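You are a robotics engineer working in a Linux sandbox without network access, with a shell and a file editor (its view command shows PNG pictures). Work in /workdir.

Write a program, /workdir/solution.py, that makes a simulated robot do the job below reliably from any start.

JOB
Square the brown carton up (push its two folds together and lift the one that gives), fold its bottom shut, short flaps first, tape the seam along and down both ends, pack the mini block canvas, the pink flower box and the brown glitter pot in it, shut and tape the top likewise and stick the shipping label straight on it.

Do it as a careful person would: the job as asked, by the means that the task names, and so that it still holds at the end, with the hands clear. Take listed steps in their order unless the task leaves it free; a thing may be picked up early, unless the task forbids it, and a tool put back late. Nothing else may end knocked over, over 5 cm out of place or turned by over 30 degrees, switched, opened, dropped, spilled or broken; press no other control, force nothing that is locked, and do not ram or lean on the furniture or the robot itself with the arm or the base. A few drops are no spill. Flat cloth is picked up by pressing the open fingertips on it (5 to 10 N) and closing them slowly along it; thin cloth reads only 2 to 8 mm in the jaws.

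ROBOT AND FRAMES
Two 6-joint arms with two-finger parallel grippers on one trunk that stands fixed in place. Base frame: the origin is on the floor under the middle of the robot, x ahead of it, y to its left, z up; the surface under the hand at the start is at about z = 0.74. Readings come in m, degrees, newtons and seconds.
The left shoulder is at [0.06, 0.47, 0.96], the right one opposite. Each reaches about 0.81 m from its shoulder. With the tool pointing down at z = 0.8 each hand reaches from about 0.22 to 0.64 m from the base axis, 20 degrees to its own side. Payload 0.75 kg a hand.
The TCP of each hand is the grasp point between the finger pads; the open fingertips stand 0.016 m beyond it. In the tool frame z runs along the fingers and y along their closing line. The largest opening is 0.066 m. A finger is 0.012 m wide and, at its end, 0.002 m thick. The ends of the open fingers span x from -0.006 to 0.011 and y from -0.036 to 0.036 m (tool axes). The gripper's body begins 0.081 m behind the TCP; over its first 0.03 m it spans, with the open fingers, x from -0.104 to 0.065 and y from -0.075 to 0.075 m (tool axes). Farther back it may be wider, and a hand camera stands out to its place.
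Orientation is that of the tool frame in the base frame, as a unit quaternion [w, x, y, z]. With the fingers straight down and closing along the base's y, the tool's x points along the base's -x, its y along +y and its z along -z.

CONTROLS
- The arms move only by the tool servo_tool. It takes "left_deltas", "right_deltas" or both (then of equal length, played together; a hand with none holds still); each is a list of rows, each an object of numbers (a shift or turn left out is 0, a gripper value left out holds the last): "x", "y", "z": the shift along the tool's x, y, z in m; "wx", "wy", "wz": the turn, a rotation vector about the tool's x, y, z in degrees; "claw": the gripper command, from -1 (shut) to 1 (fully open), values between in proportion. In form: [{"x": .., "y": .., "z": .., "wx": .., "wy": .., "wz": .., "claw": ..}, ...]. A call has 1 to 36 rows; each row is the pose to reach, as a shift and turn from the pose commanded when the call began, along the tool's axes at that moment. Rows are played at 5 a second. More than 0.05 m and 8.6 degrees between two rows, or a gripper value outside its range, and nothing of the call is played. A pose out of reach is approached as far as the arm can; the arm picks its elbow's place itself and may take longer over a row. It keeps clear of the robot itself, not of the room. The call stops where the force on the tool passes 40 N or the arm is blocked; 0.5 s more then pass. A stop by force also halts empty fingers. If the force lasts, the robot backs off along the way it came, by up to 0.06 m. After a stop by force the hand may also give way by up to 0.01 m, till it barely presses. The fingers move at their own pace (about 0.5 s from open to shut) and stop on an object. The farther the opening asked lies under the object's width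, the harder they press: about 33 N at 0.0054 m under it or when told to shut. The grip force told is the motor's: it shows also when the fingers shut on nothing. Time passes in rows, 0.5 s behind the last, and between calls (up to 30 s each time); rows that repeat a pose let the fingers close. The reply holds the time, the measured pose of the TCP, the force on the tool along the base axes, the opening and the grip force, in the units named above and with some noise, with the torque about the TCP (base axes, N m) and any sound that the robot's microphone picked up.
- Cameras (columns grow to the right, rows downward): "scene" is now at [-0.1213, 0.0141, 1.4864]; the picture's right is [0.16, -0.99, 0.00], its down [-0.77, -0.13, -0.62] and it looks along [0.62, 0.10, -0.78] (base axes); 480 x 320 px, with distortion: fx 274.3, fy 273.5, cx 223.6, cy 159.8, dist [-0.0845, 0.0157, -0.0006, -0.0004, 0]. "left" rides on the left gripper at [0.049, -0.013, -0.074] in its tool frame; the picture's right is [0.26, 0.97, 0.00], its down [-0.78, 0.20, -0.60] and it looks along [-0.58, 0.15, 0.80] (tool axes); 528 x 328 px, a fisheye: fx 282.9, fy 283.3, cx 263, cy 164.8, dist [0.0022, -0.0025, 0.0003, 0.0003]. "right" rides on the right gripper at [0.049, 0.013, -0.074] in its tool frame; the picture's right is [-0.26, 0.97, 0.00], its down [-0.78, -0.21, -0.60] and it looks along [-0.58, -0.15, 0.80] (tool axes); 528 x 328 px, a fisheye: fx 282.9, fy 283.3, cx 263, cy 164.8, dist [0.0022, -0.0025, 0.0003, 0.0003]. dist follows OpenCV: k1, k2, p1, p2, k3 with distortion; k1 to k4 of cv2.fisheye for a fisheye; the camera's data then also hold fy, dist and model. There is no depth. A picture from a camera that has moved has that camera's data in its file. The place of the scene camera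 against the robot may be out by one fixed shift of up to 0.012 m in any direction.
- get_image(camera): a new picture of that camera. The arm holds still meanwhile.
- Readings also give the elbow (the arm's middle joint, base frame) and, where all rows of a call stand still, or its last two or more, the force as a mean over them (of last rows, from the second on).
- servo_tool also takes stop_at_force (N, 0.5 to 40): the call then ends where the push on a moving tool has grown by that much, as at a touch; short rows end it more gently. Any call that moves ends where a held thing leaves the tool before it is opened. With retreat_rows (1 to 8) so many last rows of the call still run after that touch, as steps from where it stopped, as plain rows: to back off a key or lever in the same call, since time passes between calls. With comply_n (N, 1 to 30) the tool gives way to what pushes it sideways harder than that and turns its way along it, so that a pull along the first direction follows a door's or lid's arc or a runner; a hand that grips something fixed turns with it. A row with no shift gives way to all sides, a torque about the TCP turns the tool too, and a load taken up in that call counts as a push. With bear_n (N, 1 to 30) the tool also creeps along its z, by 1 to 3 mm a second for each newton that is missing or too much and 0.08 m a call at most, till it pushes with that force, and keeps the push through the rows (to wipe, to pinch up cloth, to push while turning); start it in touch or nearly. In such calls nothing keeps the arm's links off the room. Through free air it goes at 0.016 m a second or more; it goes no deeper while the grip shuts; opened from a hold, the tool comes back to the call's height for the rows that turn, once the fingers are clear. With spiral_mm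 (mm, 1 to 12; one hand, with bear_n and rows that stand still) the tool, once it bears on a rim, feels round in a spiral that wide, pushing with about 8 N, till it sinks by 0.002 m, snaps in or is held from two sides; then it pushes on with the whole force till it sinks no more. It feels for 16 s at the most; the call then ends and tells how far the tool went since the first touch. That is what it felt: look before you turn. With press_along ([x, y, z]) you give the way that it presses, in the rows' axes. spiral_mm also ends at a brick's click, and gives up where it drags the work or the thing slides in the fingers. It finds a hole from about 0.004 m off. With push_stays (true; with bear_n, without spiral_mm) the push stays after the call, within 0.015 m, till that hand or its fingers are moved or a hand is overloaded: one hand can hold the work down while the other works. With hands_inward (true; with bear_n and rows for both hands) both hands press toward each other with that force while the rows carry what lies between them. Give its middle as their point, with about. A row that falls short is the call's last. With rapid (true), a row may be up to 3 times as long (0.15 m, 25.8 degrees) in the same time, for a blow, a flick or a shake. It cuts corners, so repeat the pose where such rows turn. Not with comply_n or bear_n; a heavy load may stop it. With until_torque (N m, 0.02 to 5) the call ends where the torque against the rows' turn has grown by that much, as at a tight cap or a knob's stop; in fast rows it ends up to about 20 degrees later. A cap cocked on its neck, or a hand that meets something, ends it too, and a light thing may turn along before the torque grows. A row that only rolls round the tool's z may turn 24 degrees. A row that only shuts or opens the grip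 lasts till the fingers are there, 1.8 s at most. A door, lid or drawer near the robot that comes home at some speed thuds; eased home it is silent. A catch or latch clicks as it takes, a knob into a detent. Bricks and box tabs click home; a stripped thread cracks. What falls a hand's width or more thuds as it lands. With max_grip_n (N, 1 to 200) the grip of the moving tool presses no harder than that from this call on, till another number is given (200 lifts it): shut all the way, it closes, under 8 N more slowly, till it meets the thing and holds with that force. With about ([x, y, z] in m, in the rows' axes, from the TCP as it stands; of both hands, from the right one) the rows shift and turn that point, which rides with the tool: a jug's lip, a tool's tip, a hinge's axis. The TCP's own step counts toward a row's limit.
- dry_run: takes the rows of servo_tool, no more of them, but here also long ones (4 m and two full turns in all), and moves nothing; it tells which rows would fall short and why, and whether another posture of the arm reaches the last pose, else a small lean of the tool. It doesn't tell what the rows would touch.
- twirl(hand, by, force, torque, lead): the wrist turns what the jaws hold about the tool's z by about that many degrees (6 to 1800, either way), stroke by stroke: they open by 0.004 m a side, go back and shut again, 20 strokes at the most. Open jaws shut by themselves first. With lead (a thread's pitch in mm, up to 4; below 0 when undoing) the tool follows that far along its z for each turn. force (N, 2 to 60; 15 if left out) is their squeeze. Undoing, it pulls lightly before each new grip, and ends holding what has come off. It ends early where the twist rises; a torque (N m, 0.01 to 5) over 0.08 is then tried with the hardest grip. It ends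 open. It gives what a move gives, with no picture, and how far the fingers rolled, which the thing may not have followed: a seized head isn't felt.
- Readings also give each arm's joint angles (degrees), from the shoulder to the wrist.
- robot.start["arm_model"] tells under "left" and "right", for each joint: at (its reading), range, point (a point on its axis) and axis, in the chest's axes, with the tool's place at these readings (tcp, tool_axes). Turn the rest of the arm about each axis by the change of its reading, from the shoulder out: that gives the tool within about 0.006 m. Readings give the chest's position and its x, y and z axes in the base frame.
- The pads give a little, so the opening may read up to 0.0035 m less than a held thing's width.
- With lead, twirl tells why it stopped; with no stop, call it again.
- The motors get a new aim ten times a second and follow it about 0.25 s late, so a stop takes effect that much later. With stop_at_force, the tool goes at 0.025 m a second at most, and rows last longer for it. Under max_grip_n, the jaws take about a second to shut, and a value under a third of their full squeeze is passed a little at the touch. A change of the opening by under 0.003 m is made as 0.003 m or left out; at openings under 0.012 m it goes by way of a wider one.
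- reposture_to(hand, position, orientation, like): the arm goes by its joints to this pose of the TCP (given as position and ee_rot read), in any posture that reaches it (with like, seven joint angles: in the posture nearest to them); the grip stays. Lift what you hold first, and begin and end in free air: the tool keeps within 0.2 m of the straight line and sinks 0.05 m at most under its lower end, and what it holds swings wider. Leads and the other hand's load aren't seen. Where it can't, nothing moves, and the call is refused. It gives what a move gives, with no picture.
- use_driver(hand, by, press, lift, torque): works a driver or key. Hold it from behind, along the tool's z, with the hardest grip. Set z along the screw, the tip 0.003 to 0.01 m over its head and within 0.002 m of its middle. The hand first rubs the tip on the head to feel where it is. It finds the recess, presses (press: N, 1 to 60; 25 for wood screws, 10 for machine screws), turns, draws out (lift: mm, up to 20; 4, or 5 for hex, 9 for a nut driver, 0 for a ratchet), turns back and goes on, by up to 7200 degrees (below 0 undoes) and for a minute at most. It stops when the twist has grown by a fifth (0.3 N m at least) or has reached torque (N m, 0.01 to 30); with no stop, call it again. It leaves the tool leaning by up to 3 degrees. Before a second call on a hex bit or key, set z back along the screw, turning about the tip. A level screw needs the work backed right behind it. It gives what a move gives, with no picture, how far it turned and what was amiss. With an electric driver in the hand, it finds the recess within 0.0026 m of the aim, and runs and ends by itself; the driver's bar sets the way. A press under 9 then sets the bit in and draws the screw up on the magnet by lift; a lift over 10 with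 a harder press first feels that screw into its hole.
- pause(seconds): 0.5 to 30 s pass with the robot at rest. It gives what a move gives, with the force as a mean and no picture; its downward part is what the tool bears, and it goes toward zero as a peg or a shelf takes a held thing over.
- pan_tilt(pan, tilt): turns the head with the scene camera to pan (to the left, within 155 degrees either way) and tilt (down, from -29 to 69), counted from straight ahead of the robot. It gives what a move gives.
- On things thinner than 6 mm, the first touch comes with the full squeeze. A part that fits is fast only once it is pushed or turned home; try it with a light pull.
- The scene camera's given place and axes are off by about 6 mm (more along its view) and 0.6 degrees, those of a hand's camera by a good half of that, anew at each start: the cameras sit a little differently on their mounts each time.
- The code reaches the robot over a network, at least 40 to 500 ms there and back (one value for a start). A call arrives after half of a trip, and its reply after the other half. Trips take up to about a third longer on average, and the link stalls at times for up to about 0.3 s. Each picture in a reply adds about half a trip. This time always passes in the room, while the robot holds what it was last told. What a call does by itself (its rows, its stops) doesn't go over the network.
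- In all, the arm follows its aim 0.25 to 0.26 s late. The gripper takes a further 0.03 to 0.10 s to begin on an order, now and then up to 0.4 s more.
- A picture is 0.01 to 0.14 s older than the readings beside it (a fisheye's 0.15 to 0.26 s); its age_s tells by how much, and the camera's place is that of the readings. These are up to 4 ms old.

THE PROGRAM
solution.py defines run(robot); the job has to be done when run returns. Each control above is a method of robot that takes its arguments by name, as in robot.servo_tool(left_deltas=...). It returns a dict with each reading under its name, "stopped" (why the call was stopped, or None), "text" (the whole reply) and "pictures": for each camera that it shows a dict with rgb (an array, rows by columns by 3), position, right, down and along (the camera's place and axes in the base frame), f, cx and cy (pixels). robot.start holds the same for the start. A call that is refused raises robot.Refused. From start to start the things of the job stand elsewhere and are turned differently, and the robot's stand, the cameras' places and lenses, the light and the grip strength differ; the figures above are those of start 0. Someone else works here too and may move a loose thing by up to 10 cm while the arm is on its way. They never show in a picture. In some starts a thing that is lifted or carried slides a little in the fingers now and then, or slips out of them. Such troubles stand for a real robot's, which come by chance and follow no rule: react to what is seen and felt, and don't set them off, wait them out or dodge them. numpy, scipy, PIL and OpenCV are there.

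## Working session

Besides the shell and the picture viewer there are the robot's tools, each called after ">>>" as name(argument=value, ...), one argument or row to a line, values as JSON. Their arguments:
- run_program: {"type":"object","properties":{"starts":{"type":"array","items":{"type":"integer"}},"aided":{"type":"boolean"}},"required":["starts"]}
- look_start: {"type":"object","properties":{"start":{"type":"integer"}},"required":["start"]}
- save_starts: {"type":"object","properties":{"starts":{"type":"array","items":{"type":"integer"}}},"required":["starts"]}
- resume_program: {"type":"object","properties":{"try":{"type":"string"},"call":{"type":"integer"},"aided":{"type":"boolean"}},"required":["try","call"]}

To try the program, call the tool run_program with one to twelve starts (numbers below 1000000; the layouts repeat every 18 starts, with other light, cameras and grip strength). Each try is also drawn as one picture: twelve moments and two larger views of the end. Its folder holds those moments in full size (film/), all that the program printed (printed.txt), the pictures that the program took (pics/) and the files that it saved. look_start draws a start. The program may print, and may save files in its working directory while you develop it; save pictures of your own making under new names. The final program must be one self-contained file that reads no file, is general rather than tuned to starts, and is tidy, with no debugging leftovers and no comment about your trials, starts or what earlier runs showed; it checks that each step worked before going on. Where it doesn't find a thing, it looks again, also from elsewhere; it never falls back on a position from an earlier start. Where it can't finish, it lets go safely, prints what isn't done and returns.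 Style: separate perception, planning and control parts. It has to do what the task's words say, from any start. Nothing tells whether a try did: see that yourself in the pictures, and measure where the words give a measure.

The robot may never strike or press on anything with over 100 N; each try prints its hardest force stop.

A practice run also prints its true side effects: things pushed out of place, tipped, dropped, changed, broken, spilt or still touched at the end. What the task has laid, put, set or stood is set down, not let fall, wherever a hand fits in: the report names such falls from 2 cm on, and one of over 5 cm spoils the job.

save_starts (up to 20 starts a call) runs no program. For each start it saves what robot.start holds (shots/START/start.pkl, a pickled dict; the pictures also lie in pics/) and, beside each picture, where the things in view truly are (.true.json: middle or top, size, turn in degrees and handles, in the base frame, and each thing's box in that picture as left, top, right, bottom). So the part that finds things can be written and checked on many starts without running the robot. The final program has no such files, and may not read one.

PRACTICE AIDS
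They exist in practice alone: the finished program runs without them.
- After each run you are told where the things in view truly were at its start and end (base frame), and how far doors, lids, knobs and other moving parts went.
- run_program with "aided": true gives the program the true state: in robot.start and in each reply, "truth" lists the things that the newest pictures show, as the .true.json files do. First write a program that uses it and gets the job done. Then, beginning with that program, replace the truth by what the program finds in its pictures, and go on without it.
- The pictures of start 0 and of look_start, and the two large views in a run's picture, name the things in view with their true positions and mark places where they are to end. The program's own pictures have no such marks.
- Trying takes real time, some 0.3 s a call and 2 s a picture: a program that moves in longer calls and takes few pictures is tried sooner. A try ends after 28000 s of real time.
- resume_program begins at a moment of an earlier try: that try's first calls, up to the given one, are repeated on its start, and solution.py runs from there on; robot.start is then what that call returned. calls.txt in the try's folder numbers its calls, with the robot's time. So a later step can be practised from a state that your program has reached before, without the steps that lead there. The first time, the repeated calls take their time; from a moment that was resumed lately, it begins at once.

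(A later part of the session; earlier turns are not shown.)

```bash
cd /workdir && cat src/route.py src/sight.py
```

```text
# ======================================================================================
# Planning: reach, clearance and routes
# ======================================================================================

PALM = np.vstack([Block.spanning(low, high).points(0.026) for low, high in (
    ((-0.023, -0.075, -0.10), (0.023, 0.075, -0.075)),  # rail
    ((0.038, -0.025, -0.095), (0.063, 0.025, -0.072)),  # camera
    ((-0.12, -0.026, -0.14), (-0.065, 0.026, -0.095)),  # bracket
    ((-0.04, -0.026, -0.2), (0.02, 0.026, -0.125)))])  # body
FINGER = np.array([(0.0065, 0.001, 0.015), (-0.003, 0.001, 0.015), (0.002, 0.008, 0.0), (0.002, 0.014, -0.018),
                   (0.014, 0.004, -0.018), (-0.015, 0.004, -0.018), (0, 0.023, -0.04), (0.03, 0.01, -0.055),
                   (-0.031, 0.01, -0.058), (0, 0.038, -0.057)])
HOME = {"left": Pose(vec(0.30, 0.30, 1.0), tool(-25, 20)), "right": Pose(vec(0.32, -0.50, 1.02), tool(0, 20))}

# The joint angles along a way, how far they stay inside their ranges (degrees) and how far the arm stays off things (m).
Track = namedtuple("Track", "joints margin clearance")

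# A plan is a list of legs: for each hand that moves its poses, which the hands pass in step; and how fast.
Leg = namedtuple("Leg", "ways pace")


def leg(left=None, right=None, **pace):
    return Leg({hand: way if isinstance(way, list) else [way] for hand, way in zip(HANDS, (left, right)) if way}, pace)


def both(way_of, **pace):
    return leg(way_of("left"), way_of("right"), **pace)


def joined(plan):
    ways = {hand: [pose for part in plan for pose in part.ways.get(hand, [])] for hand in HANDS}
    return {hand: poses for hand, poses in ways.items() if poses}


def looking(hand, eye, target, roll=0.0):
    """The pose in which the hand's camera is at eye and has the target just beyond the fingertips."""
    d = unit(target - eye)
    sight = unit(vec(-0.42, 0.14 * SIDE[hand], 0.9))
    R = tool(bearing(d), math.degrees(math.acos(-d[2])), roll) @ rot(np.cross(sight, Z), math.degrees(math.acos(sight[2])))
    return tip_at(eye, R, (0.049, -0.013 * SIDE[hand], -0.074), OPEN)


def joint_line(start, end, count=41):
    """A line between two postures on which the forearm rolls only while the wrist is bent."""
    t = np.linspace(0, 1, count)
    line = start + (end - start) * t[:, None]
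    if np.abs(line[:, 4]).max() < 20 and abs(end[3] - start[3]) > 10:
        line[:, 4] += np.copysign(25, line[count // 2, 4]) * np.sin(np.pi * t)
    rolled = np.cumsum(np.clip(np.abs(line[:, 4]) - 6, 0.01, 20) * (t > 0))
    lag = (rolled / rolled[-1] - t) * (end[3] - start[3])
    line[:, 3] += lag
    line[:, 5] = np.clip(line[:, 5] - lag, -172, 172)
    line[[0, -1]] = start, end
    return line


class Planner:
    """Knows what stands where, and judges ways for the hands by their reach and their clearance."""

    def __init__(self, arms):
        self.arms = arms
        self.load = {hand: np.zeros((0, 3)) for hand in HANDS}
        self.things = {"table": [Block.spanning((0, -2, 0), (2, 2, TABLE))],
                       "platform": [Block.spanning((-1, -2, 0), (0.2, 2, 0.83))]}

    def blocks(self, ignore=()):
        return [block for name, blocks in self.things.items() if name not in ignore for block in blocks]

    def room(self, points, ignore=()):
        return min(block.distance(points).min() for block in self.blocks(ignore))

    def body(self, hand, q, gap):
        """Points of the hand, its load and the forearm, and how thick they are there."""
        p, R, joints, _ = self.arms[hand].chain(q)
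        finger = FINGER + Y * gap / 2
        points = p + np.vstack([PALM, finger, finger * (1, -1, 1), self.load[hand]]) @ R.T
        forearm = np.linspace(joints[3], joints[2], 8)
        return np.vstack([points, forearm]), np.r_[np.zeros(len(points)), np.full(8, 0.035)]

    def clearance(self, hand, line, gaps, ignore=(), other=None):
        """How near the arm comes to things, and to the other arm if its body is given, along a line of postures."""
        bodies = [self.body(hand, q, gap) for q, gap in zip(line, np.broadcast_to(gaps, len(line)))]
        points, thick = np.vstack([b[0] for b in bodies]), np.concatenate([b[1] for b in bodies])
        least = min((block.distance(points) - thick).min() for block in self.blocks(ignore))
        if other is not None:
            least = min(least, (cdist(points, other[0]) - thick[:, None] - other[1]).min() - 0.012)
        return least

    def track(self, hand, poses, now=None, ignore=None):
        """The better posture for passing through the poses; things are minded, but for the ignored, if any are named."""
        arm, tracks = self.arms[hand], []
        gap, places, gaps = OPEN, [], []
        for a, b in zip(poses[:1] + poses, poses):
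            gap, n = gap if b.gap is None else b.gap, pieces(a, b, 0.02, 5)
            places += [between(a, b, (k + 1) / n) for k in range(n)]
            gaps += [gap] * n
        first = arm.ik(*places[0])
        for q in (first, arm.flipped(first)):
            line, margin = [], 1e3
            for place in places:
                last, q = q, arm.ik(*place, q)
                margin = min(margin, arm.margin(q), 45 - np.abs(q - last).max())
                line.append(q)
            tracks.append(Track(line, margin, 1.0))
        best = max(tracks, key=lambda t: min(t.margin, 12) - 0.03 * abs(t.joints[0][3])
                   - (0 if now is None else 0.01 * np.abs(t.joints[0] - now).max()))
        if ignore is None or best.margin < 0:
            return best
        return best._replace(clearance=self.clearance(hand, best.joints, gaps, ignore))

    def worth(self, plan, ignore=(), floor=-np.inf):
        """1 for a plan with room to spare; below 0 for one that is out of reach or runs into something."""
        value = 1.0
        for hand, poses in joined(plan).items():
            track = self.track(hand, poses, ignore=ignore)
            value = min(value, (track.margin - 2) / 10, track.clearance / 0.012)
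            if value <= floor:
                break
        return value

    def best(self, options, make, ignore=()):
        """Of the options (cost, arguments for make), the one whose plan is worth most: its worth and its arguments."""
        chosen, top = None, -np.inf
        for cost, *arguments in sorted(options, key=lambda option: option[0]):
            if 1 - cost <= top + 0.05:
                break
            value = self.worth(make(*arguments), ignore, top + cost)
            if value - cost > top:
                chosen, top = (value, arguments), value - cost
        return chosen

    def route(self, hand, start, end, gap, other):
        """Postures to pass on the way between two others, so as to keep off things and off the other arm."""
        arm = self.arms[hand]

        def beside(q):
            p, R = arm.fk(q)
            near = [arm.ik(p + by, R, q) for by in (Z * 0.07, Z * 0.04 - R[:, 2] * 0.08, Z * 0.15, Z * 0.12 - R[:, 2] * 0.12)]
            return [[]] + [[v] for v in near if arm.margin(v) > 3 and np.abs(v - q).max() < 70]

        def leg(a, b):
            key = a.tobytes() + b.tobytes()
            if key not in known:
                known[key] = self.clearance(hand, joint_line(a, b, 21), gap, other=other)
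            return known[key]

        known, chosen, top = {}, None, -np.inf
        home = arm.ik(*HOME[hand][:2])
        high = arm.ik(HOME[hand].p + Z * 0.12, HOME[hand].R)
        wanted = min(0.025, self.clearance(hand, [start, end], gap, other=other) - 0.002)
        for middle, first, last in itertools.product(([], [home], [high]), beside(start), beside(end)):
            stops = [start] + first + middle + last + [end]
            least = np.inf
            for a, b in zip(stops, stops[1:]):
                least = min(least, leg(a, b))
                if least <= top:
                    break
            if least > top:
                chosen, top = stops[1:], least
            if top >= wanted:
                break
        return chosen
# ======================================================================================
# Perception
# ======================================================================================

def ramp(values, low, high):
    return np.clip((values - low) / (high - low), 0, 1)


def sample(image, uv, outside=None):
    border = dict(borderMode=cv2.BORDER_REPLICATE) if outside is None else dict(borderValue=outside)
    return cv2.remap(image, uv[..., 0].astype(np.float32), uv[..., 1].astype(np.float32), cv2.INTER_LINEAR, **border)


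def level_grid(centre, half, cell):
    """Points of a level square; rows run along x and columns along y."""
    steps = np.arange(-round(half / cell), round(half / cell) + 1) * cell
    return centre + steps[:, None, None] * X + steps[None, :, None] * Y


def table_colour(views):
    """The colour that a camera gives to the grey table."""
    ground = level_grid(vec(0.48, -0.17, TABLE), 0.36, 0.005)[36:-36]
    logs = np.log(np.vstack([sample(v.rgb, v.project(ground), 0).reshape(-1, 3) for v in views]) + 1.0)
    logs = logs[(logs.min(1) > math.log(60)) & (logs.max(1) < math.log(235))]
    warmth = logs[:, 0] - logs[:, 2]
    counts, edges = np.histogram(warmth, 40, (-0.8, 1.2))
    counts = np.convolve(counts, [1, 2, 1], "same")
    peaks = [k for k in range(1, 39) if counts[k] >= max(counts[k - 1], counts[k + 1], 0.3 * counts.max())]
    return np.exp(np.median(logs[np.abs(warmth - edges[peaks[0]] - 0.025) < 0.1], axis=0))


class Shot:
    """A picture freed of its colour cast, and how far each pixel looks like one thing or another."""

    GREY = 140.0

    def __init__(self, view, table):
        self.view = view
        self.rgb = cv2.GaussianBlur(view.rgb.astype(np.float32), (0, 0), 0.6) * (self.GREY / table).astype(np.float32)
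        logs = np.log(self.rgb + 6)
        self.light = logs.mean(2) - math.log(self.GREY + 6)
        self.warmth = logs[..., 0] - logs[..., 2]
        self.redness = logs[..., 0] - logs[..., 1]
        black = (self.rgb.max(2) < 78) & (np.abs(self.warmth) < 0.38) & (np.abs(self.redness) < 0.22)
        size = 9 if view.fisheye else 3
        black = cv2.morphologyEx(black.astype(np.uint8), cv2.MORPH_OPEN, np.ones((size, size), np.uint8))
        self.known = 1 - cv2.dilate(black, np.ones((3, 3), np.uint8)).astype(np.float32)

    def like(self, colour):
        """How far each pixel has a colour, from 0 to 1."""
        light, warmth, redness = self.light, self.warmth, self.redness
        if colour == "card":
            return ramp(warmth, 0.25, 0.45) * ramp(redness, 0.6, 0.45)
        if colour == "teal":
            return np.maximum(ramp(warmth, -0.08, -0.22) * ramp(redness, -0.05, -0.2), 0.5 * ramp(redness - 0.6 * warmth, 0.02, 0.08))
        if colour == "pink":
            pink = ramp(redness - 0.4 * warmth, 0.01, 0.05) * ramp(warmth, 0.55, 0.4) * ramp(warmth, -0.05, 0.03)
            return np.maximum(pink, ramp(light, 0.2, 0.35) * (1.0 if self.view.fisheye else 0.5))
        if colour == "orange":
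            return ramp(redness - 0.35 * warmth, 0.04, 0.1) * ramp(warmth, 0.45, 0.65) * ramp(redness, 0.7, 0.55)
        if colour == "red":
            return ramp(redness - 0.5 * warmth, 0.1, 0.3) * ramp(redness, 0.3, 0.5)
        if colour == "board":
            return cv2.morphologyEx(ramp(light, 0.15, 0.3), cv2.MORPH_CLOSE, np.ones((21, 21), np.uint8))
        return ramp(light, -0.5, 0.3) if self.view.fisheye else ramp(light, 0.1, 0.35)

    def unmasked(self):
        """The same shot with its black parts, mostly the robot's own, taken as seen."""
        shot = copy.copy(self)
        shot.known = np.ones_like(self.known)
        return shot


def hulls(view, solids):
    """For each convex solid the indices, among all their vertices, of its outline as the camera sees it."""
    c = (np.vstack(solids) - view.p) @ view.R
    flat = (c[:, :2] / np.maximum(c[:, 2:], 0.01)).astype(np.float32)
    starts = np.cumsum([0] + [len(solid) for solid in solids])
    return [a + cv2.convexHull(flat[a:b], returnPoints=False)[:, 0] for a, b in zip(starts, starts[1:])], flat


def outline(view, solids):
    """Samples of the joint outline of convex solids, as weights of their vertices; and the same a little farther on."""
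    rings, flat = hulls(view, solids)
    first, second = np.concatenate(rings), np.concatenate([np.roll(ring, -1) for ring in rings])
    uv = view.project(np.vstack(solids))
    counts = np.clip(np.round(np.linalg.norm(uv[second] - uv[first], axis=1) / (8 if view.fisheye else 3)), 0, 60).astype(int)
    counts[(counts == 0) & (np.arange(len(counts)) % 2 == 0)] = 1
    edge = np.repeat(np.arange(len(counts)), counts)
    t = np.concatenate([(np.arange(n) + 0.5) / n for n in counts if n])
    mix = np.eye(len(flat))[first[edge]] * (1 - t[:, None]) + np.eye(len(flat))[second[edge]] * t[:, None]
    step = (np.eye(len(flat))[second[edge]] - np.eye(len(flat))[first[edge]]) * 0.01
    c = (mix @ np.vstack(solids) - view.p) @ view.R
    beyond = c[:, :2] / np.maximum(c[:, 2:], 0.01) + unit(flat[second] - flat[first])[edge][:, ::-1] * (1, -1) * 3 / view.f[0]
    free = c[:, 2] > 0.03
    for ring in rings:
        side, to = flat[np.roll(ring, -1)] - flat[ring], beyond[:, None] - flat[ring]
        free &= (side[:, 0] * to[..., 1] - side[:, 1] * to[..., 0]).min(1) < 0
    return mix[free], (mix + step)[free]


def profiles(view, points, ahead, reach):
    """Pixels of points on an edge, the edge's outward normals, and offsets along these with their pixels."""
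    uv = view.project(points)
    normal = unit(view.project(ahead) - uv)[:, ::-1] * (1, -1)
    offsets = np.arange(-reach - 3, reach + 3.01, 0.5)
    return uv, normal, offsets, uv[:, None] + normal[:, None] * offsets[:, None]


def peak_of(scores, offsets):
    """Where each row of scores is highest, between its samples."""
    k = np.clip(scores.argmax(1), 1, scores.shape[1] - 2)
    a, b, c = (scores[np.arange(len(k)), k + d] for d in (-1, 0, 1))
    return offsets[k] + np.clip((c - a) / (4 * np.maximum(2 * b - a - c, 1e-6)), -0.5, 0.5)


def along_edge(image, grid, normal):
    tangent = normal[:, None, ::-1] * (-1, 1)
    return sum(sample(image, grid + tangent * k) for k in (-1.5, 0, 1.5)) / 3


def watch_outline(shot, likeness, model, place=None):
    """An observer of the outline of the solids model(x), as seen from the view place(x)."""
    place = place or (lambda x: shot.view)

    def observe(x, reach):
        view, solids = place(x), model(x)
        mix, ahead = outline(view, solids)
        if not len(mix):
            return lambda x: np.zeros(0)
        uv, normal, offsets, grid = profiles(view, mix @ np.vstack(solids), ahead @ np.vstack(solids), reach)
        box = np.ones((1, 6), np.float32) / 6
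        like = cv2.filter2D(along_edge(likeness, grid, normal), -1, box, anchor=(0, 0))
        clear = cv2.erode(sample(shot.known, grid, 0), np.ones((1, 11), np.uint8))[:, 6:-6] > 0.5
        score = (like[:, :-12] - like[:, 7:-5]) * clear * (1 - 0.4 * (offsets[6:-6] / reach) ** 2)
        rough = offsets[6:-6][score.argmax(1)]
        colours = along_edge(shot.rgb, grid, normal)
        change = np.linalg.norm(colours[:, 2:] - colours[:, :-2], axis=2)
        found = peak_of(change * ramp(np.abs(offsets[1:-1] - rough[:, None]), 3.0, 1.5), offsets[1:-1])
        ok = score.max(1) > 0.3
        target, normal, mix = (uv + normal * found[:, None])[ok], normal[ok], mix[ok]
        return lambda x: ((place(x).project(mix @ np.vstack(model(x))) - target) * normal).sum(1)
    return observe


def watch_creases(shot, model, place):
    """An observer of the thin dark lines model(x) on card."""
    t = np.linspace(0.05, 0.95, 18)[:, None, None]

    def points(x, more=0.0):
        lines = model(x)
        return (lines[:, 0] + (lines[:, 1] - lines[:, 0]) * (t + more)).reshape(-1, 3)

    def observe(x, reach):
        uv, normal, offsets, grid = profiles(place(x), points(x), points(x, 0.01), reach + 1)
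        light, card = along_edge(shot.light, grid, normal), sample(shot.like("card") * shot.known, grid, 0)
        even = (np.minimum(card[:, 16:], card[:, :-16]) > 0.8) & (np.abs(light[:, 16:] - light[:, :-16]) < 0.12)
        score = ((light[:, 16:] + light[:, :-16]) / 2 - light[:, 8:-8]) * even
        ok = (score.max(1) > 0.03) & (reach < 20)
        target = uv + normal * peak_of(score, offsets[8:-8])[:, None]
        return lambda x: ((place(x).project(points(x)) - target) * normal).sum(1)[ok]
    return observe


def adjust(observers, spread, reaches):
    """The parameters, about zero with this spread, that suit the observers best; and the errors left, in pixels."""
    spread = np.asarray(spread, float)
    x = np.zeros(len(spread))
    for reach in reaches:
        measures = [observe(x, reach) for observe in observers]

        def errors(x):
            return np.concatenate([measure(x) for measure in measures])

        r = errors(x)
        J = np.column_stack([(errors(x + dx) - r) / 1e-3 for dx in np.diag(spread) * 1e-3])
        step, scale = np.zeros(len(x)), max(0.6, reach / 5)
        for _ in range(8):
            w = 1 / (scale ** 2 + (r + J @ step) ** 2) / 8
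            step = -np.linalg.solve(J.T @ (J * w[:, None]) + np.eye(len(x)), J.T @ (w * r) + x / spread)
        x = x + step * spread
    return x, np.abs(errors(x))


def search(shot, thing, span, turns, ring=0.016):
    """The thing, shifted by up to span and turned by one of turns, where it fits best; and how well, at most 1."""
    view, best = shot.view, (thing, -1.0)
    centre = np.vstack(thing.solids()).mean(0)
    cell = 0.004 if span > 0.05 or thing.colour == "card" else 0.002

    def cast(solid):
        return view.p + (solid - view.p) * ((centre[2] - view.p[2]) / np.minimum(solid[:, 2:] - view.p[2], -0.02))

    shadows = [[cast(solid) - centre for solid in thing.nudged((0, 0, turn)).solids()] for turn in turns]
    n = math.ceil((min(0.6, max(np.abs(solid).max() for solids in shadows for solid in solids)) + ring) / cell)
    m = round(span / cell)
    signed = sample((2 * shot.like(thing.colour) - 1) * shot.known, view.project(level_grid(centre, (n + m) * cell, cell)), 0)
    kernel = cv2.getStructuringElement(cv2.MORPH_ELLIPSE, (2 * round(ring / cell) + 1,) * 2)
    for turn, solids in zip(turns, shadows):
        mask = np.zeros((2 * n + 1, 2 * n + 1), np.uint8)
        for solid in solids:
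            cv2.fillConvexPoly(mask, cv2.convexHull(np.round((solid[:, 1::-1] / cell + n) * 16).astype(np.int32)), 1, shift=4)
        around = cv2.dilate(mask, kernel) - mask
        template = (0.6 * mask / mask.sum() - 0.4 * around / max(1, around.sum())).astype(np.float32)
        _, score, _, (j, i) = cv2.minMaxLoc(cv2.matchTemplate(signed.astype(np.float32), template, cv2.TM_CCORR))
        if score > best[1]:
            best = thing.nudged(((i - m) * cell, (j - m) * cell, turn)), score
    return best


def locate(shot, thing, span, turn):
    """The thing as a shot shows it, within span and turn of where it was thought to be; and how well it fits."""
    if isinstance(thing, Label):
        shot = shot.unmasked()
    if isinstance(thing, Item) and thing.round:
        turn = 0
    if span > 0.04:
        thing, _ = search(shot, thing, span, np.linspace(-turn, turn, 2 * math.ceil(turn / 8) + 1))
        span, turn = 0.02, min(turn, 8)
    thing, score = search(shot, thing, span, np.linspace(-turn, turn, 2 * math.ceil(turn / 3) + 1))
    observer = watch_outline(shot, shot.like(thing.colour), lambda x: thing.nudged(x).solids())
    x, _ = adjust([observer], (0.01, 0.01, 4), (8, 5, 3) if shot.view.fisheye else (3, 2))
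    return thing.nudged(x), score


def watch_fingers(shots, place):
    """An observer of the open fingertips, which are the one thing that is dark in all of a hand's shots."""
    finger = np.array([(x, y, 0.016) for x in (0.0084, -0.0013) for y in (0.033, 0.035)]
                      + [(x, y, -0.012) for x, wide in ((0.0144, 0.0455), (-0.0112, 0.0475)) for y in (0.0356, wide)])
    view = copy.copy(shots[0].view)
    view.rgb = np.sort([shot.view.rgb for shot in shots], axis=0)[-2]
    shot = Shot(view, np.full(3, Shot.GREY)).unmasked()
    return watch_outline(shot, ramp(shot.light, -0.4, -0.8), lambda x: [finger, finger * (1, -1, 1)], place)


def calibrate(flat, scene, shots):
    """Finds how the arms' joints and the cameras are off, from pictures of the flat carton.

    Returns the arms as they truly are, the error of the scene camera, and the share of the edges that fit.
    """
    def watch(shot, place):
        return [watch_outline(shot, shot.like("card"), lambda x: flat.nudged(x).solids(), place),
                watch_creases(shot, lambda x: flat.nudged(x).creases(), place)]

    def arm(hand, x):
        return Arm(hand, x[9:24] if hand == "left" else x[24:])

    def placing(method, hand):
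        return lambda x: method(arm(hand, x))

    observers = watch(scene, lambda x: scene.view.moved(x[3:9]))
    spread = [0.02, 0.02, 2] + [0.008] * 3 + [0.012] * 3
    for hand in HANDS:
        observers += [watch_fingers(shots[hand], placing(shots[hand][0].view.in_hand, hand))] * 3
        for shot in shots[hand]:
            observers += watch(shot, placing(shot.view.on_arm, hand))
        spread += [1.5] * 3 + [4] * 3 + [0.003] * 6 + [0.006] * 3
    x, errors = adjust(observers, spread, (45, 36, 28, 20, 14, 9, 6, 4, 3, 3, 2))
    return {hand: arm(hand, x) for hand in HANDS}, x[3:9], np.mean(errors < 1)
```

```bash
cd /workdir && cat runs/074_start9/log.txt | cut -c1-230 | tail -40; echo ----; head -30 runs/061_start9/log.txt | cut -c1-260; grep -n "def square" -A62 exp/box.py | head -110
```

```text
   see n=5 eaflet [ 0.67  -0.185] 1 s0.62
   see n=6 carton [ 0.439 -0.187] 90 s0.94 err[  4. -17.   0.] 0
   see n=48 carton [ 0.439 -0.187] 90 s0.94 err[  4. -17.   0.] 0
   see n=49 eaflet [ 0.669 -0.168] 0 s0.61
   see n=49 pe gun [ 0.467 -0.511] 10 s0.69 err[ 3. -0.  0.] -0
   see n=49  label [0.543 0.176] 0 s0.83 err[-2.  1.  0.] 0
   see n=49 canvas [0.349 0.1  ] 4 s0.67 err[-1. -0.  0.] 1
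   see n=49 er box [0.406 0.21 ] -68 s0.78 err[-2.  0.  0.] 1
   see n=49 er pot [0.516 0.065] 0 s0.80 err[-1.  0.  0.] 0
== make_room t=93 n=49
   see n=50 carton [ 0.438 -0.17 ] 90 s0.93 err[ 3. -0.  0.] 0
   see n=51 canvas [0.349 0.1  ] 3 s0.67 err[-1. -0.  0.] 0
   see n=52 er box [0.406 0.21 ] -69 s0.77 err[-2.  0.  0.] 0
   see n=53 er pot [0.515 0.065] 0 s0.80 err[-2.  0.  0.] 0
== end t=93 n=53
== square t=93 n=53
   see n=54 carton [ 0.438 -0.17 ] 90 s0.93 err[ 3. -0.  0.] 0
   choose 0.89 [0.035, array([ 0.4 , -0.06,  0.74]), 90] 0s
   see n=55 carton [ 0.438 -0.17 ] 90 s0.93 err[ 3. -0.  0.] 0
   see n=58 carton [ 0.438 -0.17 ] 90 s0.90 err[ 3. -0.  0.] 0
   [leg0] t=107 n=59 | l [0.403 0.042 0.809] e[-1. -1. -1.] r0.1 F[-5.  6.  3.] g0.0046 | r [ 0.405 -0.385  0.809] e[0. 3. 2.] r0.2 F[-7. -1.  4.] g0.0158 
   [leg0] t=109 n=60 | l [0.403 0.04  0.762] e[-2.  1. -3.] r0.4 F[-7.  7.  5.] g0.0046 
   [leg0] t=110 n=61 | l [0.403 0.04  0.758] e[-1.  0. -2.] r0.4 F[-6.  8.  5.] g0.0046 
   [leg0] t=112 n=62 | l [0.403 0.039 0.758] e[-1. -0. -1.] r0.3 F[-5.  7.  5.] g0.0046 
   [leg0] t=113 n=63 | l [0.403 0.039 0.757] e[-1. -0.  0.] r0.3 F[-6.  6.  6.] g0.0048 
   [leg0] t=114 n=64 | l [0.403 0.039 0.757] e[-1. -1.  2.] r0.2 F[-7. 11. 11.] g0.0048 
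   [leg0] t=115 n=65 | l [0.405 0.038 0.756] e[ 0. -2.  4.] r0.5 F[-10.  12.  15.] g0.0046 
   [leg0] t=116 n=66 | l [0.404 0.038 0.757] e[ 0. -1. -0.] r0.4 F[ 3. -4. -8.] g0.0046 
   [leg0] t=118 n=67 | r [ 0.405 -0.382  0.769] e[-1.  2.  2.] r0.4 F[-6.  1.  3.] g0.0158 
   [leg0] t=119 n=68 | r [ 0.405 -0.381  0.765] e[-0.  3.  2.] r0.4 F[-7.  1.  5.] g0.0158 
   [leg0] t=120 n=69 | r [ 0.405 -0.381  0.763] e[-0.  3.  2.] r0.5 F[-6.  1.  4.] g0.0158 
   [leg0] t=121 n=70 | r [ 0.405 -0.382  0.76 ] e[-0.  3.  1.] r0.6 F[-5.  1.  5.] g0.0158 
   [leg0] t=122 n=71 | r [ 0.405 -0.382  0.758] e[-1.  3.  1.] r0.6 F[-6. -1.  8.] g0.0156 
   [leg0] t=123 n=72 | r [ 0.405 -0.382  0.758] e[-1.  3.  3.] r0.5 F[-7. -0. 10.] g0.0153 
   [leg0] t=124 n=73 | r [ 0.406 -0.382  0.76 ] e[0. 3. 2.] r0.6 F[ 5. -0. -6.] g0.0158 
   [leg0] t=127 n=74 | l [0.409 0.03  0.756] e[ 5.  8. -1.] r0.6 F[-11.  16.   9.] g0.0039 | r [ 0.41  -0.362  0.761] e[  5. -12.   2.] r1.1 F[ 2. -8. -3.] g0.0165 
   [leg1] t=130 n=75 | l [0.409 0.031 0.756] e[ 5.  8. -1.] r0.6 F[-11.  17.   9.] g0.0034 | r [ 0.41  -0.36   0.793] e[  5. -14.  -0.] r1.6 F[ 4. -8. -7.] g0.0166 
   [leg2] t=132 n=76 | l [0.411 0.037 0.766] e[ 7. 10. -5.] r1.1 F[  9.  -6. -10.] g0.0039 | r [ 0.407 -0.35   0.831] e[ 2. -8.  2.] r0.8 F[ 0. -5. -6.] g0.0139 
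   !! call 77 STOP stopped in row 14 (right hand): the arm was blocked; the commanded pose is now the measured one
TROUBLE a hand was stopped (stopped in row 14 (right hand): the arm was blocked; the commanded pose is now the measured one)
----
[down] t=6.8 n=3 | l p[0.412 0.037 0.758] e[-0. -1.  2.] r[ 0.2  0.3 -0.1] F[-9.   9.2  9.1] g0.0048 | r p[ 0.409 -0.383  0.758] e[-3. -0.  2.] r[-0.1  0.4  0.1] F[-7.5 -2.3 11.1] g0.0149 
[sq] t=9.5 n=4 | l p[0.417 0.032 0.758] e[5. 9. 1.] r[0.4 0.4 0.5] F[-16.3  23.   16.8] g0.0032 | r p[ 0.414 -0.374  0.758] e[  2. -24.   0.] r[-0.8  0.2 -2.6] F[ -6.6 -15.2  11.2] g0.0137 
[lift] t=12.2 n=5 | l p[0.418 0.032 0.758] e[6. 9. 1.] r[0.4 0.4 0.5] F[-14.8  20.   15.8] g0.0029 | r p[ 0.419 -0.37   0.791] e[  7. -24.  -2.] r[-1.1 -0.9 -2.6] F[  4.3 -12.2  -6.6] g0.0135 
    wall 13.8 ([0.44, -0.089, 0.742], -89.0, 0)
[open] t=18.0 n=7 | l p[ 0.419 -0.051  0.757] e[17. 16. -5.] r[0.8 0.1 1.6] F[-6.7 16.   7.1] g0.004 | r p[ 0.408 -0.296  0.912] e[ 6. -9.  9.] r[ 0.6 -1.  -2. ] F[-10.3 -12.1  18.1] g0.0153 
    wall 93.9 ([0.435, -0.179, 0.744], -92.0, 1)
[over] t=25.4 n=11 | r p[ 0.41  -0.19   0.871] e[ 8.  1. 18.] r[ 1.3 -1.7 -0.5] F[-12.9 -13.7  25.5] g0.0147 
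    wall 135.0 ([0.433, -0.181, 0.742], -90.0, 0)
[back] t=29.7 n=13 | r p[ 0.4   -0.311  0.939] e[-2. -0. -2.] r[-0.   0.4 -0.3] F[ 1.5  0.4 -6.6] g0.0151 
    wall 82.7 ([0.428, -0.181, 0.742], -90.0, 0)
    box [ 0.428 -0.192  0.821] a [0.011 0.999 0.053] u [ 1.    -0.011 -0.011] res 0.0069  bBf=0 btf=0 bw=97 fBf=1 lBf=0 ltf=-0 lw=83 rBf=-0 []
[appr] t=38.8 n=18 | l p[ 0.427 -0.016  0.918] e[ 0.  1. -1.] r[0.1 0.2 0.1] F[-6.7  4.9  5.5] g0.0655 | r p[ 0.417 -0.372  0.919] e[-3.  2.  0.] r[-0.3  0.1 -0.2] F[2.7 0.3 2.9] g0.066 
[hug] t=42.8 n=20 | l p[ 0.432 -0.065  0.857] e[ 6.  6. -2.] r[-0.1  0.3  0.9] F[-7.2 18.3  5.5] g0.0655 | r p[ 0.42  -0.324  0.858] e[-0. -4. -0.] r[ 0.1  0.4 -1. ] F[  3.3 -12.4  -4.6] g0.066 
    box [ 0.433 -0.196  0.824] a [ 0.031  1.    -0.001] u [ 1.    -0.031  0.   ] res 0.0007  bBf=0 btf=0 bw=90 fBf=1 ftf=0 lBf=0 ltf=-0 lw=90 rBf=-0 rw=90 []
[turned] t=50.9 n=23 | l p[ 0.376 -0.069  0.909] e[ 3.  2. -0.] r[ 0.2 -0.8 -0.2] F[-0.9  7.4  3.9] g0.0655 | r p[ 0.471 -0.311  0.911] e[  1. -10.  -1.] r[ 0.2 -0.6 -0.9] F[ -5.8 -10.2   3. ] g0.066 
    box [ 0.393 -0.203  0.9  ] a [-0.364  0.931  0.008] u [ 0.013  0.014 -1.   ] res 0.0017  bBf=0 btf=0 bw=88 fBf=1 ftf=0 lBf=0 ltf=-0 lw=92 rBf=-0 rw=92 []
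[set] t=53.3 n=25 | l p[ 0.375 -0.069  0.884] e[2. 2. 5.] r[-0.6 -0.2 -0. ] F[-10.1  22.3   8.8] g0.0655 | r p[ 0.471 -0.31   0.885] e[ 1. -9.  3.] r[ 0.5  0.4 -0.9] F[ -4.2 -11.5  10. ] g0.066 
[free] t=56.1 n=27 | l p[ 0.361 -0.044  0.889] e[-1.  0. -0.] r[0. 0. 0.] F[ 5.2 -8.5 -9. ] g0.0655 | r p[ 0.479 -0.326  0.891] e[-3.  1. -1.] r[-0.1  0.1  0. ] F[ 1.4 -0.1 -6.2] g0.066 
    box [ 0.391 -0.201  0.876] a [-0.367  0.93   0.002] u [ 0.002  0.002 -1.   ] res 0.0011  bBf=0 btf=0 bw=89 fBf=1 lBf=0 ltf=-0 lw=91 rBf=-0 rw=91 []
[appr] t=64.8 n=30 | l p[ 0.335 -0.057  0.996] e[ 1. -1. -2.] r[ 0.1 -0.   0. ] F[ 1.3 -1.1 -5.9] g0.0655 | r p[ 0.446 -0.342  0.995] e[-2.  3. -3.] r[-0.3  0.3 -0.2] F[12.4 -0.4 -1.3] g0.066 
[125] t=71.5 n=31 | l p[ 0.359 -0.125  0.915] e[-2.  0. -8.] r[1.  0.8 0.2] F[-3.2  2.8  4.5] g0.0655 | r p[ 0.425 -0.276  0.944] e[ 4.  1. 21.] r[ 1.  -0.1 -4.5] F[ 4.7 -0.4 35.6] g0.066 
    box [ 0.394 -0.198  0.876] a [-0.387  0.922  0.001] u [-0.001  0.    -1.   ] res 0.0014  bBf=0 btf=1 bw=92 fBf=1 ftf=-0 lBf=138 ltf=-0 lw=88 rBf=97 []
    box [ 0.394 -0.198  0.876] a [-0.387  0.922  0.001] u [-0.001  0.    -1.   ] res 0.0014  bBf=0 btf=1 bw=92 fBf=1 ftf=-0 lBf=138 ltf=-0 lw=88 rBf=97 []
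[rel] t=77.8 n=36 | l p[ 0.364 -0.137  0.979] e[-1. -2.  1.] r[-0.3 -0.2  0. ] F[  9.3 -19.7  -1.3] g0.0655 | r p[ 0.416 -0.266  0.978] e[-1.  1. -1.] r[-0.   0.2  0. ] F[ 1.3  1.1 -6. ] g0.066 
    box [ 0.386 -0.185  0.876] a [-0.381  0.924  0.002] u [-0.001  0.001 -1.   ] res 0.0024  bBf=0 bw=92 fBf=1 ftf=-0 lBf=84 ltf=-0 lw=88 rBf=56 rtf=0 rw=88 []
    box [ 0.386 -0.185  0.876] a [-0.381  0.924  0.002] u [-0.001  0.001 -1.   ] res 0.0024  bBf=0 bw=92 fBf=1 ftf=-0 lBf=84 ltf=-0 lw=88 rBf=56 rtf=0 rw=88 []
[down] t=89.4 n=43 | r p[ 0.428 -0.263  0.914] e[-3.  3.  1.] r[-0.1 -0.2  0.2] F[1.6 1.  6.7] g0.066 
[shut] t=92.1 n=44 STOP=stopped in row 9 (right hand): the held thing left the tool; the commanded pose is now the | r p[ 0.434 -0.276  0.911] e[0. 0. 0.] r[0. 0. 0.] F[-2.2 -0.6  0.6] g0.0143 
    box [ 0.381 -0.182  0.876] a [-0.421  0.907 -0.   ] u [ 0. -0. -1.] res 0.0016  bBf=-0 btf=1 bw=92 fBf=1 ftf=0 lBf=80 ltf=-0 lw=88 rBf=169 rtf=0 []
    box [ 0.384 -0.19   0.876] a [-0.414  0.91   0.001] u [-0.002 -0.    -1.   ] res 0.002  bBf=-0 btf=1 bw=92 fBf=1 ftf=0 lBf=80 ltf=-0 lw=88 rBf=98 []
24:def square(b,A,e,goal,ge):
25-    """A: middle of the left fold; e: direction to the right fold"""
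26-    gl,gr=.005,.0155
27-    OL,OR=(.002,-gl/2-.002,.014),(.002,gr/2+.002,.014)
28-    yaw=lambda e: bearing(e)+90
29-    L=lambda A,e,d,z,lean=30: tip(vec(*(A+e*d)[:2],z),rot(Z,yaw(e))@rot(X,-lean)@tool(0),OL,claw_for(gl))
30-    RR=lambda A,e,d,z,lean=30: tip(vec(*(A+e*d)[:2],z),rot(Z,yaw(e))@rot(X,lean)@tool(0),OR,claw_for(gr))
31-    def arc(A,e,th,push,lean=30,radial=False):
32-        a=math.radians(th); p=vec(.22+.16*math.cos(a),.16*math.sin(a)); p=p-unit(p-vec(.22*radial,0))*push
33-        return RR(A,e,p[0],.7435+p[1],lean)
34-    b.move(left=L(A,e,-.01,.80),right=RR(A,e,.39,.80))
35-    b.move(left=L(A,e,-.007,.7465),right=RR(A,e,.387,.7495),step=.015,hold=2); st(b,'down')
36-    b.move(left=L(A,e,.008,.7465),right=RR(A,e,.355,.7505),step=.004,hold=2); st(b,'sq')
37-    b.move(left=[L(A,e,.008,.7465)]*2,right=[RR(A,e,.352,.765),RR(A,e,.35,.785)],step=.005,hold=2); st(b,'lift')
38-    assert ang(b)>6
39-    l,r=[],[]
40-    for th in np.arange(20,96,5):
41-        t=np.clip((th-30)/50,0,1); At=A+(goal-A)*t; et=unit(e+(ge-e)*t)
42-        l.append(L(At,et,.004,np.interp(th,[20,30,80,95],[.750,.759,.759,.754]),np.interp(th,[55,85],[30,42]))); r.append(arc(At,et,th,.012))
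43-    b.move(left=l,right=r,step=.012,hold=2); st(b,'open')
44-    assert ang(b)>70
45-    A,e=goal,ge; b.expect=(A+e*.11+vec(.025,0,.8235),np.column_stack([-e,Z,np.cross(-e,Z)]))
46-    b.move(right=arc(A,e,100,.010,radial=True),step=.008)
47-    P=b.aim('left'); b.move(left=[shifted(P,-e*.04+Z*.04),shifted(P,-e*.16+Z*.18)])
48-    lean=lambda t: np.interp(t,[100,140],[30,10])
49-    b.move(right=[arc(A,e,t,.008,lean(t),True) for t in np.arange(100,141,4)],step=.012,hold=3); st(b,'over',['right']); ang(b)
50-    b.move(right=[arc(A,e,t,-.003,lean(t),True) for t in np.arange(140,99,-4)]+[arc(A,e,90,-.03,30,True)],step=.012,hold=1); st(b,'back',['right']); ang(b)
51-    b.move(right=shifted(b.aim('right'),e*.08+Z*.03))
52-def hug(c,M,at,side,off,force,x):
53-    """x: direction of the hand camera"""
54-    a=M[:,0]*side; z=unit(-a+x*(.3 if side<0 else .1)); R=frame(z,np.cross(z,x))
55-    return Pose(c+M@vec(0,*at)+a*(.1135+off)-R@vec(.002,0,.016),R,1,-a*force)
56-def turn1(b,goal,ga):
57-    c,M=truebox(b); a=level(M); M=np.column_stack([a,Z,np.cross(a,Z)]); c=vec(c[0],c[1]-.004,.8235)
58-    P=lambda c,M,off,F=0: {h:hug(c,M,(.035,0),SIDE[h],off,F,M[:,2]) for h in HANDS}
59-    dy=wrap(bearing(ga)-bearing(a)); S=(-.004,7)
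60-    way=[P(c+Z*.06,M,.05),P(c,M,.02),P(c,M,0),P(c,M,*S)]
61-    for t in np.linspace(0,1,10):
62-        Mt=rot(Z,dy*t)@rot(a,90*t)@M; ct=c+(goal-c)*t; ct[2]=.74+.03+.0835*abs(Mt[2,1])+.1355*abs(Mt[2,2])
63-        way.append(P(ct,Mt,*S))
64-    ct[2]=.8755; b.expect=(ct,Mt); way+=[P(ct,Mt,*S),P(ct,Mt,0),P(ct,Mt,.02),P(ct+Z*.01,Mt,.025)]
65-    W=lambda i,j: {h:[w[h] for w in way[i:j]] for h in HANDS}
66-    b.approach(**W(0,99)); st(b,'appr')
67-    b.move(**W(1,2),hold=1); b.move(**W(2,4),step=.006,hold=2); st(b,'hug'); truebox(b)
68-    b.move(**W(4,5),step=.01); b.move(**W(5,14),step=.02,turn=5,hold=2); st(b,'turned'); truebox(b)
69-    b.move(**W(14,15),step=.006,hold=2); st(b,'set')
70-    b.move(**W(15,17),step=.008); b.move(**W(17,18)); st(b,'free')
71-def shorts(b,top,wait,H=.8755+.052):
72-    c,M=truebox(b); a=level(M); hd=bearing(a)
73-    def P(h,th,r=.062,lean=45,off=.002,F=0):
74-        s=SIDE[h]; t=math.radians(th); d=-a*s*math.sin(t)+Z*math.cos(t); o=a*s*math.cos(t)+Z*math.sin(t)
75-        p=vec(c[0],c[1],H)+a*s*.11175+d*r+o*off
76-        return tip(p,tool(hd+90+90*s,lean),(np.interp(th,[20,70],[-.003,.0065]),0,.016),1,-o*F*min(1,th/20))
77-    b.approach(**both(lambda h:[P(h,0,off=.03),P(h,45),P(h,90),P(h,140,.03,30)])); st(b,'appr')
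78-    rr=lambda t: np.interp(t,[70,120],[.062,.04]); ll=lambda t:np.interp(t,[90,135,155],[45,30,22])
79-    b.move(**both(lambda h:[P(h,t,rr(t),ll(t),F=.28/rr(t)) for t in range(0,top+1,5)]),step=.01,hold=2); st(b,top); truebox(b)
80-    for w in wait:
81-        b.move(**both(lambda h:P(h,top,rr(top),ll(top),F=.28/rr(top))),step=.01)
82-        b.call('pause',seconds=w); truebox(b)
83-        b.move(**both(lambda h:[P(h,t,rr(t),ll(t)) for t in range(top,49,-10)]),step=.01,hold=2); st(b,'rel'); truebox(b)
84-    b.move(**both(lambda h:shifted(b.aim(h),a*SIDE[h]*.08+Z*.06)))
85-def longs(b,H=.8755+.0555):
86-    c,M=truebox(b); a=level(M); f=np.cross(a,Z); hd=bearing(a); o=vec(c[0],c[1],H)
```

```bash
cd /workdir && sed -n 85,150p exp/box.py; echo ------; cat exp/tape.py; echo -----; cat exp/gun.py; echo -----; cat exp/e35.py
```

```text
def longs(b,H=.8755+.0555):
    c,M=truebox(b); a=level(M); f=np.cross(a,Z); hd=bearing(a); o=vec(c[0],c[1],H)
    def P(h,th,r=.062,off=.002,F=0):
        s=SIDE[h]; t=math.radians(th); d=-f*s*math.sin(t)+Z*math.cos(t); out=f*s*math.cos(t)+Z*math.sin(t)
        p=o+f*s*.08175+d*r+out*off; F=-out*F*min(1,th/20)
        if h=='right': return tip(p+a*.03,tool(hd-90,45),(np.interp(th,[20,70],[-.003,.0065]),0,.016),1,F)
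        return tip(p+a*.03,tool(hd+180-10,62),(0.003,0,.014),-1,F)
    b.approach(left=[shifted(P('left',0,off=.035),a*.09+Z*.03),P('left',0,off=.035),P('left',90)],right=[shifted(P('right',0,off=.04),Z*.06),P('right',0),P('right',90)]); st(b,'appr')
    b.move(**both(lambda h:P(h,0,off=.025))); st(b,'ready')
    for t0 in (0,45):
        b.move(**both(lambda h:[P(h,t,F=5) for t in range(t0,min(t0+46,86),5)]),step=.008,hold=2); st(b,t0+45); truebox(b)
    b.move(**both(lambda h:[P(h,t) for t in range(80,29,-10)]),step=.01,hold=2); st(b,'rel'); truebox(b)
    b.move(right=shifted(b.aim('right'),-f*.05-a*.1+Z*.08),left=shifted(b.aim('left'),f*.02+a*.05+Z*.08))
def press(b,TOP=.9345,s=.07):
    c,M=truebox(b); a=level(M); o=vec(c[0],c[1],TOP)
    L=lambda z,F=0: tip(o+a*s+Z*z,tool(bearing(a)+180,55),(.0065,0,.016),1,-Z*F)
    b.approach(left=[L(.10),L(0)]); b.move(left=L(.055))
    b.move(left=[L(.02,5),L(0,13)],step=.008,hold=2); st(b,'pressed',['left']); truebox(b)
    return L
def pinch(b,H=.8755+.052,gap=.011,wait=3):
    b.move(left=shifted(b.aim('left'),vec(-.03,.14,0)))
    for s in (-1,1):
        c,M=truebox(b); a=level(M); hd=bearing(a); o=vec(c[0],c[1],H); R=tool(hd-90,8)
        P=lambda g,z: tip(o+a*s*(.11175+np.interp(g,[.04,.066],[.004,.013])-g/2)+np.cross(a,Z)*.01+Z*z,R,(.002,0,.015),claw_for(g))
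        if s<0: b.approach(right=[P(.066,.12),P(.066,-.028),P(.006,-.028)])
        b.move(right=[P(.066,.12),P(.066,.03)]); b.move(right=P(.066,-.03),step=.01,hold=1); st(b,'down',['right'])
        b.move(right=[P(g,-.03) for g in np.linspace(.06,gap,8)],hold=3); st(b,'shut',['right']); b.call('pause',seconds=wait); truebox(b)
        b.move(right=[P(g,-.025) for g in np.linspace(gap+.005,.066,6)]+[P(.066,.03),P(.066,.12)],step=.02)
    truebox(b)
def park(b,*hands):
    P={'left':Pose(vec(.30,.22,.98),tool(-45,25),1),'right':Pose(vec(.36,-.46,1.0),tool(0,20),1)}
    b.approach(**{h:[P[h]] for h in hands})
def putgun(b,c=vec(.464,-.511,.769),yaw=10):
    G=rot(Z,yaw); h=c+G@GRIP; R=tool(yaw,GLEAN); holdgun(b)
    b.approach(right=[Pose(h+Z*.14,R),Pose(h,R)]); st(b,'over',['right'])
    b.move(right=Pose(h+Z*.02,R),step=.02); b.carry('right'); b.move(right=Pose(h,R),step=.006,hold=2); st(b,'down',['right'])
    b.grip('right',.6,3); b.move(right=Pose(h+Z*.12,R)); see(b,'right',keys=('gun',))
def hug2(c,M,at,side,off,force,x,pitch):
    a=M[:,0]*side; t=math.radians(pitch); z=-a*math.cos(t)+x*math.sin(t); R=frame(z,np.cross(z,x))
    return Pose(c+M@vec(0,*at)+a*(.1135+off)-R@vec(.002,0,.016),R,1,-a*force)
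def flip(b,goal,ga):
    c,M=truebox(b); a=level(M); M=np.column_stack([a,np.cross(-Z,a),-Z]); c=vec(c[0],c[1],.8755)
    def P(c,M,t,off,F=0):
        a=M[:,0]; L=hug2(c,M,(0,.012),1,off,F,rot(a,25)@-M[:,2],np.interp(t,[0,.2,.5,1],[-20,-10,0,25]))
        return dict(left=L,right=tip(c+M[:,2]*.012-a*(.1135+off),tool(bearing(a)-20,68),(.002,0,.014),-1,a*F))
    dy=wrap(bearing(ga)-bearing(a)); S=(-.004,7)
    way=[P(c+Z*.08,M,0,.05),P(c,M,0,.02),P(c,M,0,0),P(c,M,0,*S)]
    for t in np.linspace(0,1,19):
        Mt=rot(Z,dy*t-(bearing(a)+dy*t-98)*math.sin(math.pi*t))@rot(a,180*t)@M; ct=c+(goal-c)*t; ct[2]=.74+.03+.0835*abs(Mt[2,1])+max(-.1355*Mt[2,2],.059*Mt[2,2])
        way.append(P(ct,Mt,t,*S))
    ct[2]=.799; b.expect=(ct,Mt); way+=[P(ct,Mt,1,*S),P(ct,Mt,1,0),P(ct,Mt,1,.02),P(ct+Z*.12,Mt,1,.04)]
    W=lambda i,j: {h:[w[h] for w in way[i:j]] for h in HANDS}
    b.approach(**W(0,99)); st(b,'appr')
    b.move(**W(1,2),hold=1); b.move(**W(2,4),step=.006,hold=2); st(b,'hug'); truebox(b)
    b.move(**W(4,5),step=.01); truebox(b); b.move(**W(5,9),step=.02,turn=5); truebox(b); b.move(**W(9,14),step=.02,turn=5,hold=2); st(b,'half'); truebox(b)
    b.move(**W(14,23),step=.02,turn=5,hold=2); st(b,'turned'); truebox(b)
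    b.move(**W(23,24),step=.006,hold=2); st(b,'set')
    b.move(**W(24,26),step=.008); b.move(**W(26,27)); st(b,'free'); truebox(b)
------
def tape(b,up=-1):
    holdgun(b)
    def box(cams=('scene',)):
        nonlocal a,o,gz,f
        c,M=truebox(b,cams); a=level(M); o=c+up*M[:,2]*.059; gz=np.cross(Z,a); f=-gz
    a=o=gz=f=None; box(); F=(-tool(0,34).T@GRIP,tool(0,34).T)
    P=lambda s,z,t,Fa=0,Fz=0: rollpose(F,o+a*s+Z*z,a,t,gz,a*Fa+Z*Fz)
    def where():
        cc,Gt=F; Q=b.read('right'); r=Q.p+Q.R@(cc+Gt@ROLLER)-o; G=Q.R@Gt
        return vec(r@a,r@gz,r[2]),math.degrees(math.atan2(-G[2,0],-G[:,0]@a))
    def go(tag,*w,step=.006,look=False):
        nonlocal F
        b.move(right=[P(*x) for x in w],step=step,turn=4,hold=2); h=b.heard; st(b,tag,['right'])
        if look: F=gunframe(b)
        r,t=where(); print('      roller',np.round(r*1000),round(t,1),'cmd',np.round(w[-1],3)); return h
    b.approach(right=[P(-.16,0,74),P(-.15,-.05,76),P(-.1255,.022,70),P(.09,.012,50),P(.1255,-.01,28)]); F=gunframe(b)
    go('front',(-.15,-.05,76),step=.015,look=True)
    go('touch',(-.1255,-.05,76),(-.1255,-.05,76,4)); go('touch',(-.1255,-.05,76,5)); go('touch',(-.1255,-.05,76,6))
    T=68
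    go('up',(-.1255,-.02,76,6,2),(-.1255,-.005,74,5,3),(-.1255,.022,72,0,3),(-.108,.022,T,1),(-.106,.012,T,1,-7),(-.05,.012,T,2,-7))
    L=lambda s,n,z,F=0,hd=bearing(a)-35: tip(o+a*s+f*n+Z*z,tool(hd+180,60),(.0065,0,.014),-1,-Z*F)
    box(); b.move(left=shifted(b.aim('left'),Z*.03),step=.01); box()
    b.move(left=[L(.065,.062,.03)])
    go('along',(.02,.012,60,2,-7),(.085,.012,50,2,-6),look=True)
    b.move(left=[L(.065,.062,0),L(.065,.062,0,10)],step=.008,hold=2); st(b,'held')
    go('along',(.108,.012,45,2,-5))
    go('edge',(.112,.013,45,2,-1),(.138,.010,40,1),(.135,-.008,30))
    for Fa in (3,4,5,6,7,8):
        if 'rip' in go('wall',(.1255,-.008,28,-Fa,0)): break
    box()
    for z in (-.018,-.028,-.038,-.048,-.055):
        h=go('down',(.1255,z,28,-Fa,-1))
        if 'snap' in h: break
    else:
        for t in (34,40,46,52,58):
            if 'snap' in go('tilt',(.1255,z,t,-Fa)): break
    go('out',(.15,z,45),(.17,.04,70),step=.012,look=True)
    b.move(right=[P(.05,.1,70),P(-.12,.06,65)])
    b.move(left=shifted(b.aim('left'),Z*.025+a*.02),step=.01)
-----
ROLLER=vec(.140,-.051,0); GRIP=vec(-.046,-.0165,-.0085); GLEAN=35; GCOM=vec(.03,-.005,0); GW=4.0
def gunpose(roller,back,tilt,gz,push=ZERO):
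    gz=unit(gz); gx0=-unit(back); G=np.column_stack([gx0,np.cross(gz,gx0),gz])@rot(Z,-tilt)
    return Pose(roller+G@(GRIP-ROLLER), G@tool(0,GLEAN),None,push)
def campose(h,eye,at,roll=0):
    d=unit(at-eye); s=SIDE[h]
    yaw=math.degrees(math.atan2(d[1],d[0])); lean=math.degrees(math.acos(-d[2]))
    R=tool(yaw,lean,roll); c=unit(vec(-.42,.14*s,.9)); ax=np.cross(c,Z)
    R=R@rot(ax,math.degrees(math.acos(c[2])))
    return Pose(eye-R@vec(.049,-.013*s,-.074),R)
def holdgun(b):
    T=tool(0,GLEAN).T; b.carry('right',GW,T@(GCOM-GRIP),T@(ROLLER-GRIP))
def truegun(b):
    if fake(b): return vec(.464,-.511,.769),10
    for cam in ('right','scene'):
        b.look(cam); g=truth(b,'red tape gun')
        if g: return np.array(g['centre']),g['yaw']
    return vec(.464,-.511,.769),10
def inhand(b):
    if fake(b): return ZERO
    c,_=truegun(b); P=b.read('right'); d=-(tool(0,GLEAN)@P.R.T@(c-P.p))-GRIP; print('   in hand',np.round(d*1000)); return d
def takegun(b,lift=.1):
    b.approach(right=[Pose(vec(.40,-.54,.90),tool(10,35),.6)])
    for k in range(4):
        c,yaw=truegun(b); G=rot(Z,yaw); h=c+G@GRIP; R=tool(yaw,GLEAN)
        b.move(right=Pose(h+Z*.05,R,.6))
        b.move(right=Pose(h,R),step=.015,hold=2)
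        b.grip('right',-1,4,max_grip_n=200); holdgun(b)
        s=b.move(right=Pose(h+Z*lift,R),step=.015); st(b,'lift',['right'])
        if not s:
            d=inhand(b)
            if np.abs(d).max()<.005: return
            b.move(right=Pose(h+Z*max(d[2],0),R),step=.012)
        b.carry('right'); b.grip('right',.6,3); b.move(right=Pose(h+Z*.12,R))
    raise Exception('no gun')
def gunframe(b):
    """origin and axes of the gun in the tool frame, from truth"""
    if fake(b): return -tool(0,28).T@GRIP,tool(0,28).T
    for cam in ('right','scene'):
        b.look(cam); g=truth(b,'red tape gun')
        if g: break
    P=b.read('right'); c=P.R.T@(g['centre']-P.p); d=P.R.T@(np.array(g['centre'])-g['handles'][0])
    lean=math.degrees(math.atan2(d[2],-d[0])); G=tool(0,lean).T
    print('   gun lean',round(lean,1),'tcp',np.round(-G.T@c*1000)); return c,G
def rollpose(F,roller,back,tilt,gz,push=ZERO):
    c,Gt=F; gx0=-unit(back); G=np.column_stack([gx0,np.cross(gz,gx0),gz])@rot(Z,-tilt); R=G@Gt.T
    return Pose(roller-R@(c+Gt@ROLLER),R,None,push)
-----
def lab(b,*cams):
    for c in cams:
        b.look(c); t=truth(b,'shipping label'); print('    ',c,t and {k:v for k,v in t.items() if k not in('name','box','size')})
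def run(robot):
    b=mkbot(robot); robot=b.robot
    b.expect=(vec(.396,-.193,.797),np.column_stack([heading(112),np.cross(Z,heading(112)),Z]))
    c,M=truebox(b); a=level(M); o=vec(c[0],c[1],.856); f=np.cross(a,Z); hd=bearing(a)
    L=lambda s,z,pitch,g=0: tip(o+a*s+Z*z,tool(hd+180,90-pitch,90),(.002,0,.014),claw_for(g))
    b.move(left=shifted(b.aim('left'),Z*.06))
    b.approach(left=[L(.06,.10,20),L(.045,.01,25),L(.12,.02,25)],right=[campose('right',o-a*.13-f*.13+Z*.12,o+a*.02+Z*.02)]); st(b,'over'); lab(b,'right','scene')
    for s,z,p in ((.035,.07,20),(.035,.055,20),(.040,.04,20),(.044,.025,22),(.046,.012,25),(.046,.005,25)):
        b.move(left=L(s,z,p),step=.008,hold=1); st(b,z,['left']); lab(b,'right')
    b.grip('left',claw_for(.012),3); lab(b,'right')
    b.move(left=L(.075,.008,25,.012),step=.008,hold=1); lab(b,'right')
    b.move(left=L(.12,.06,25,.012),step=.012,hold=1); lab(b,'right','scene')
```

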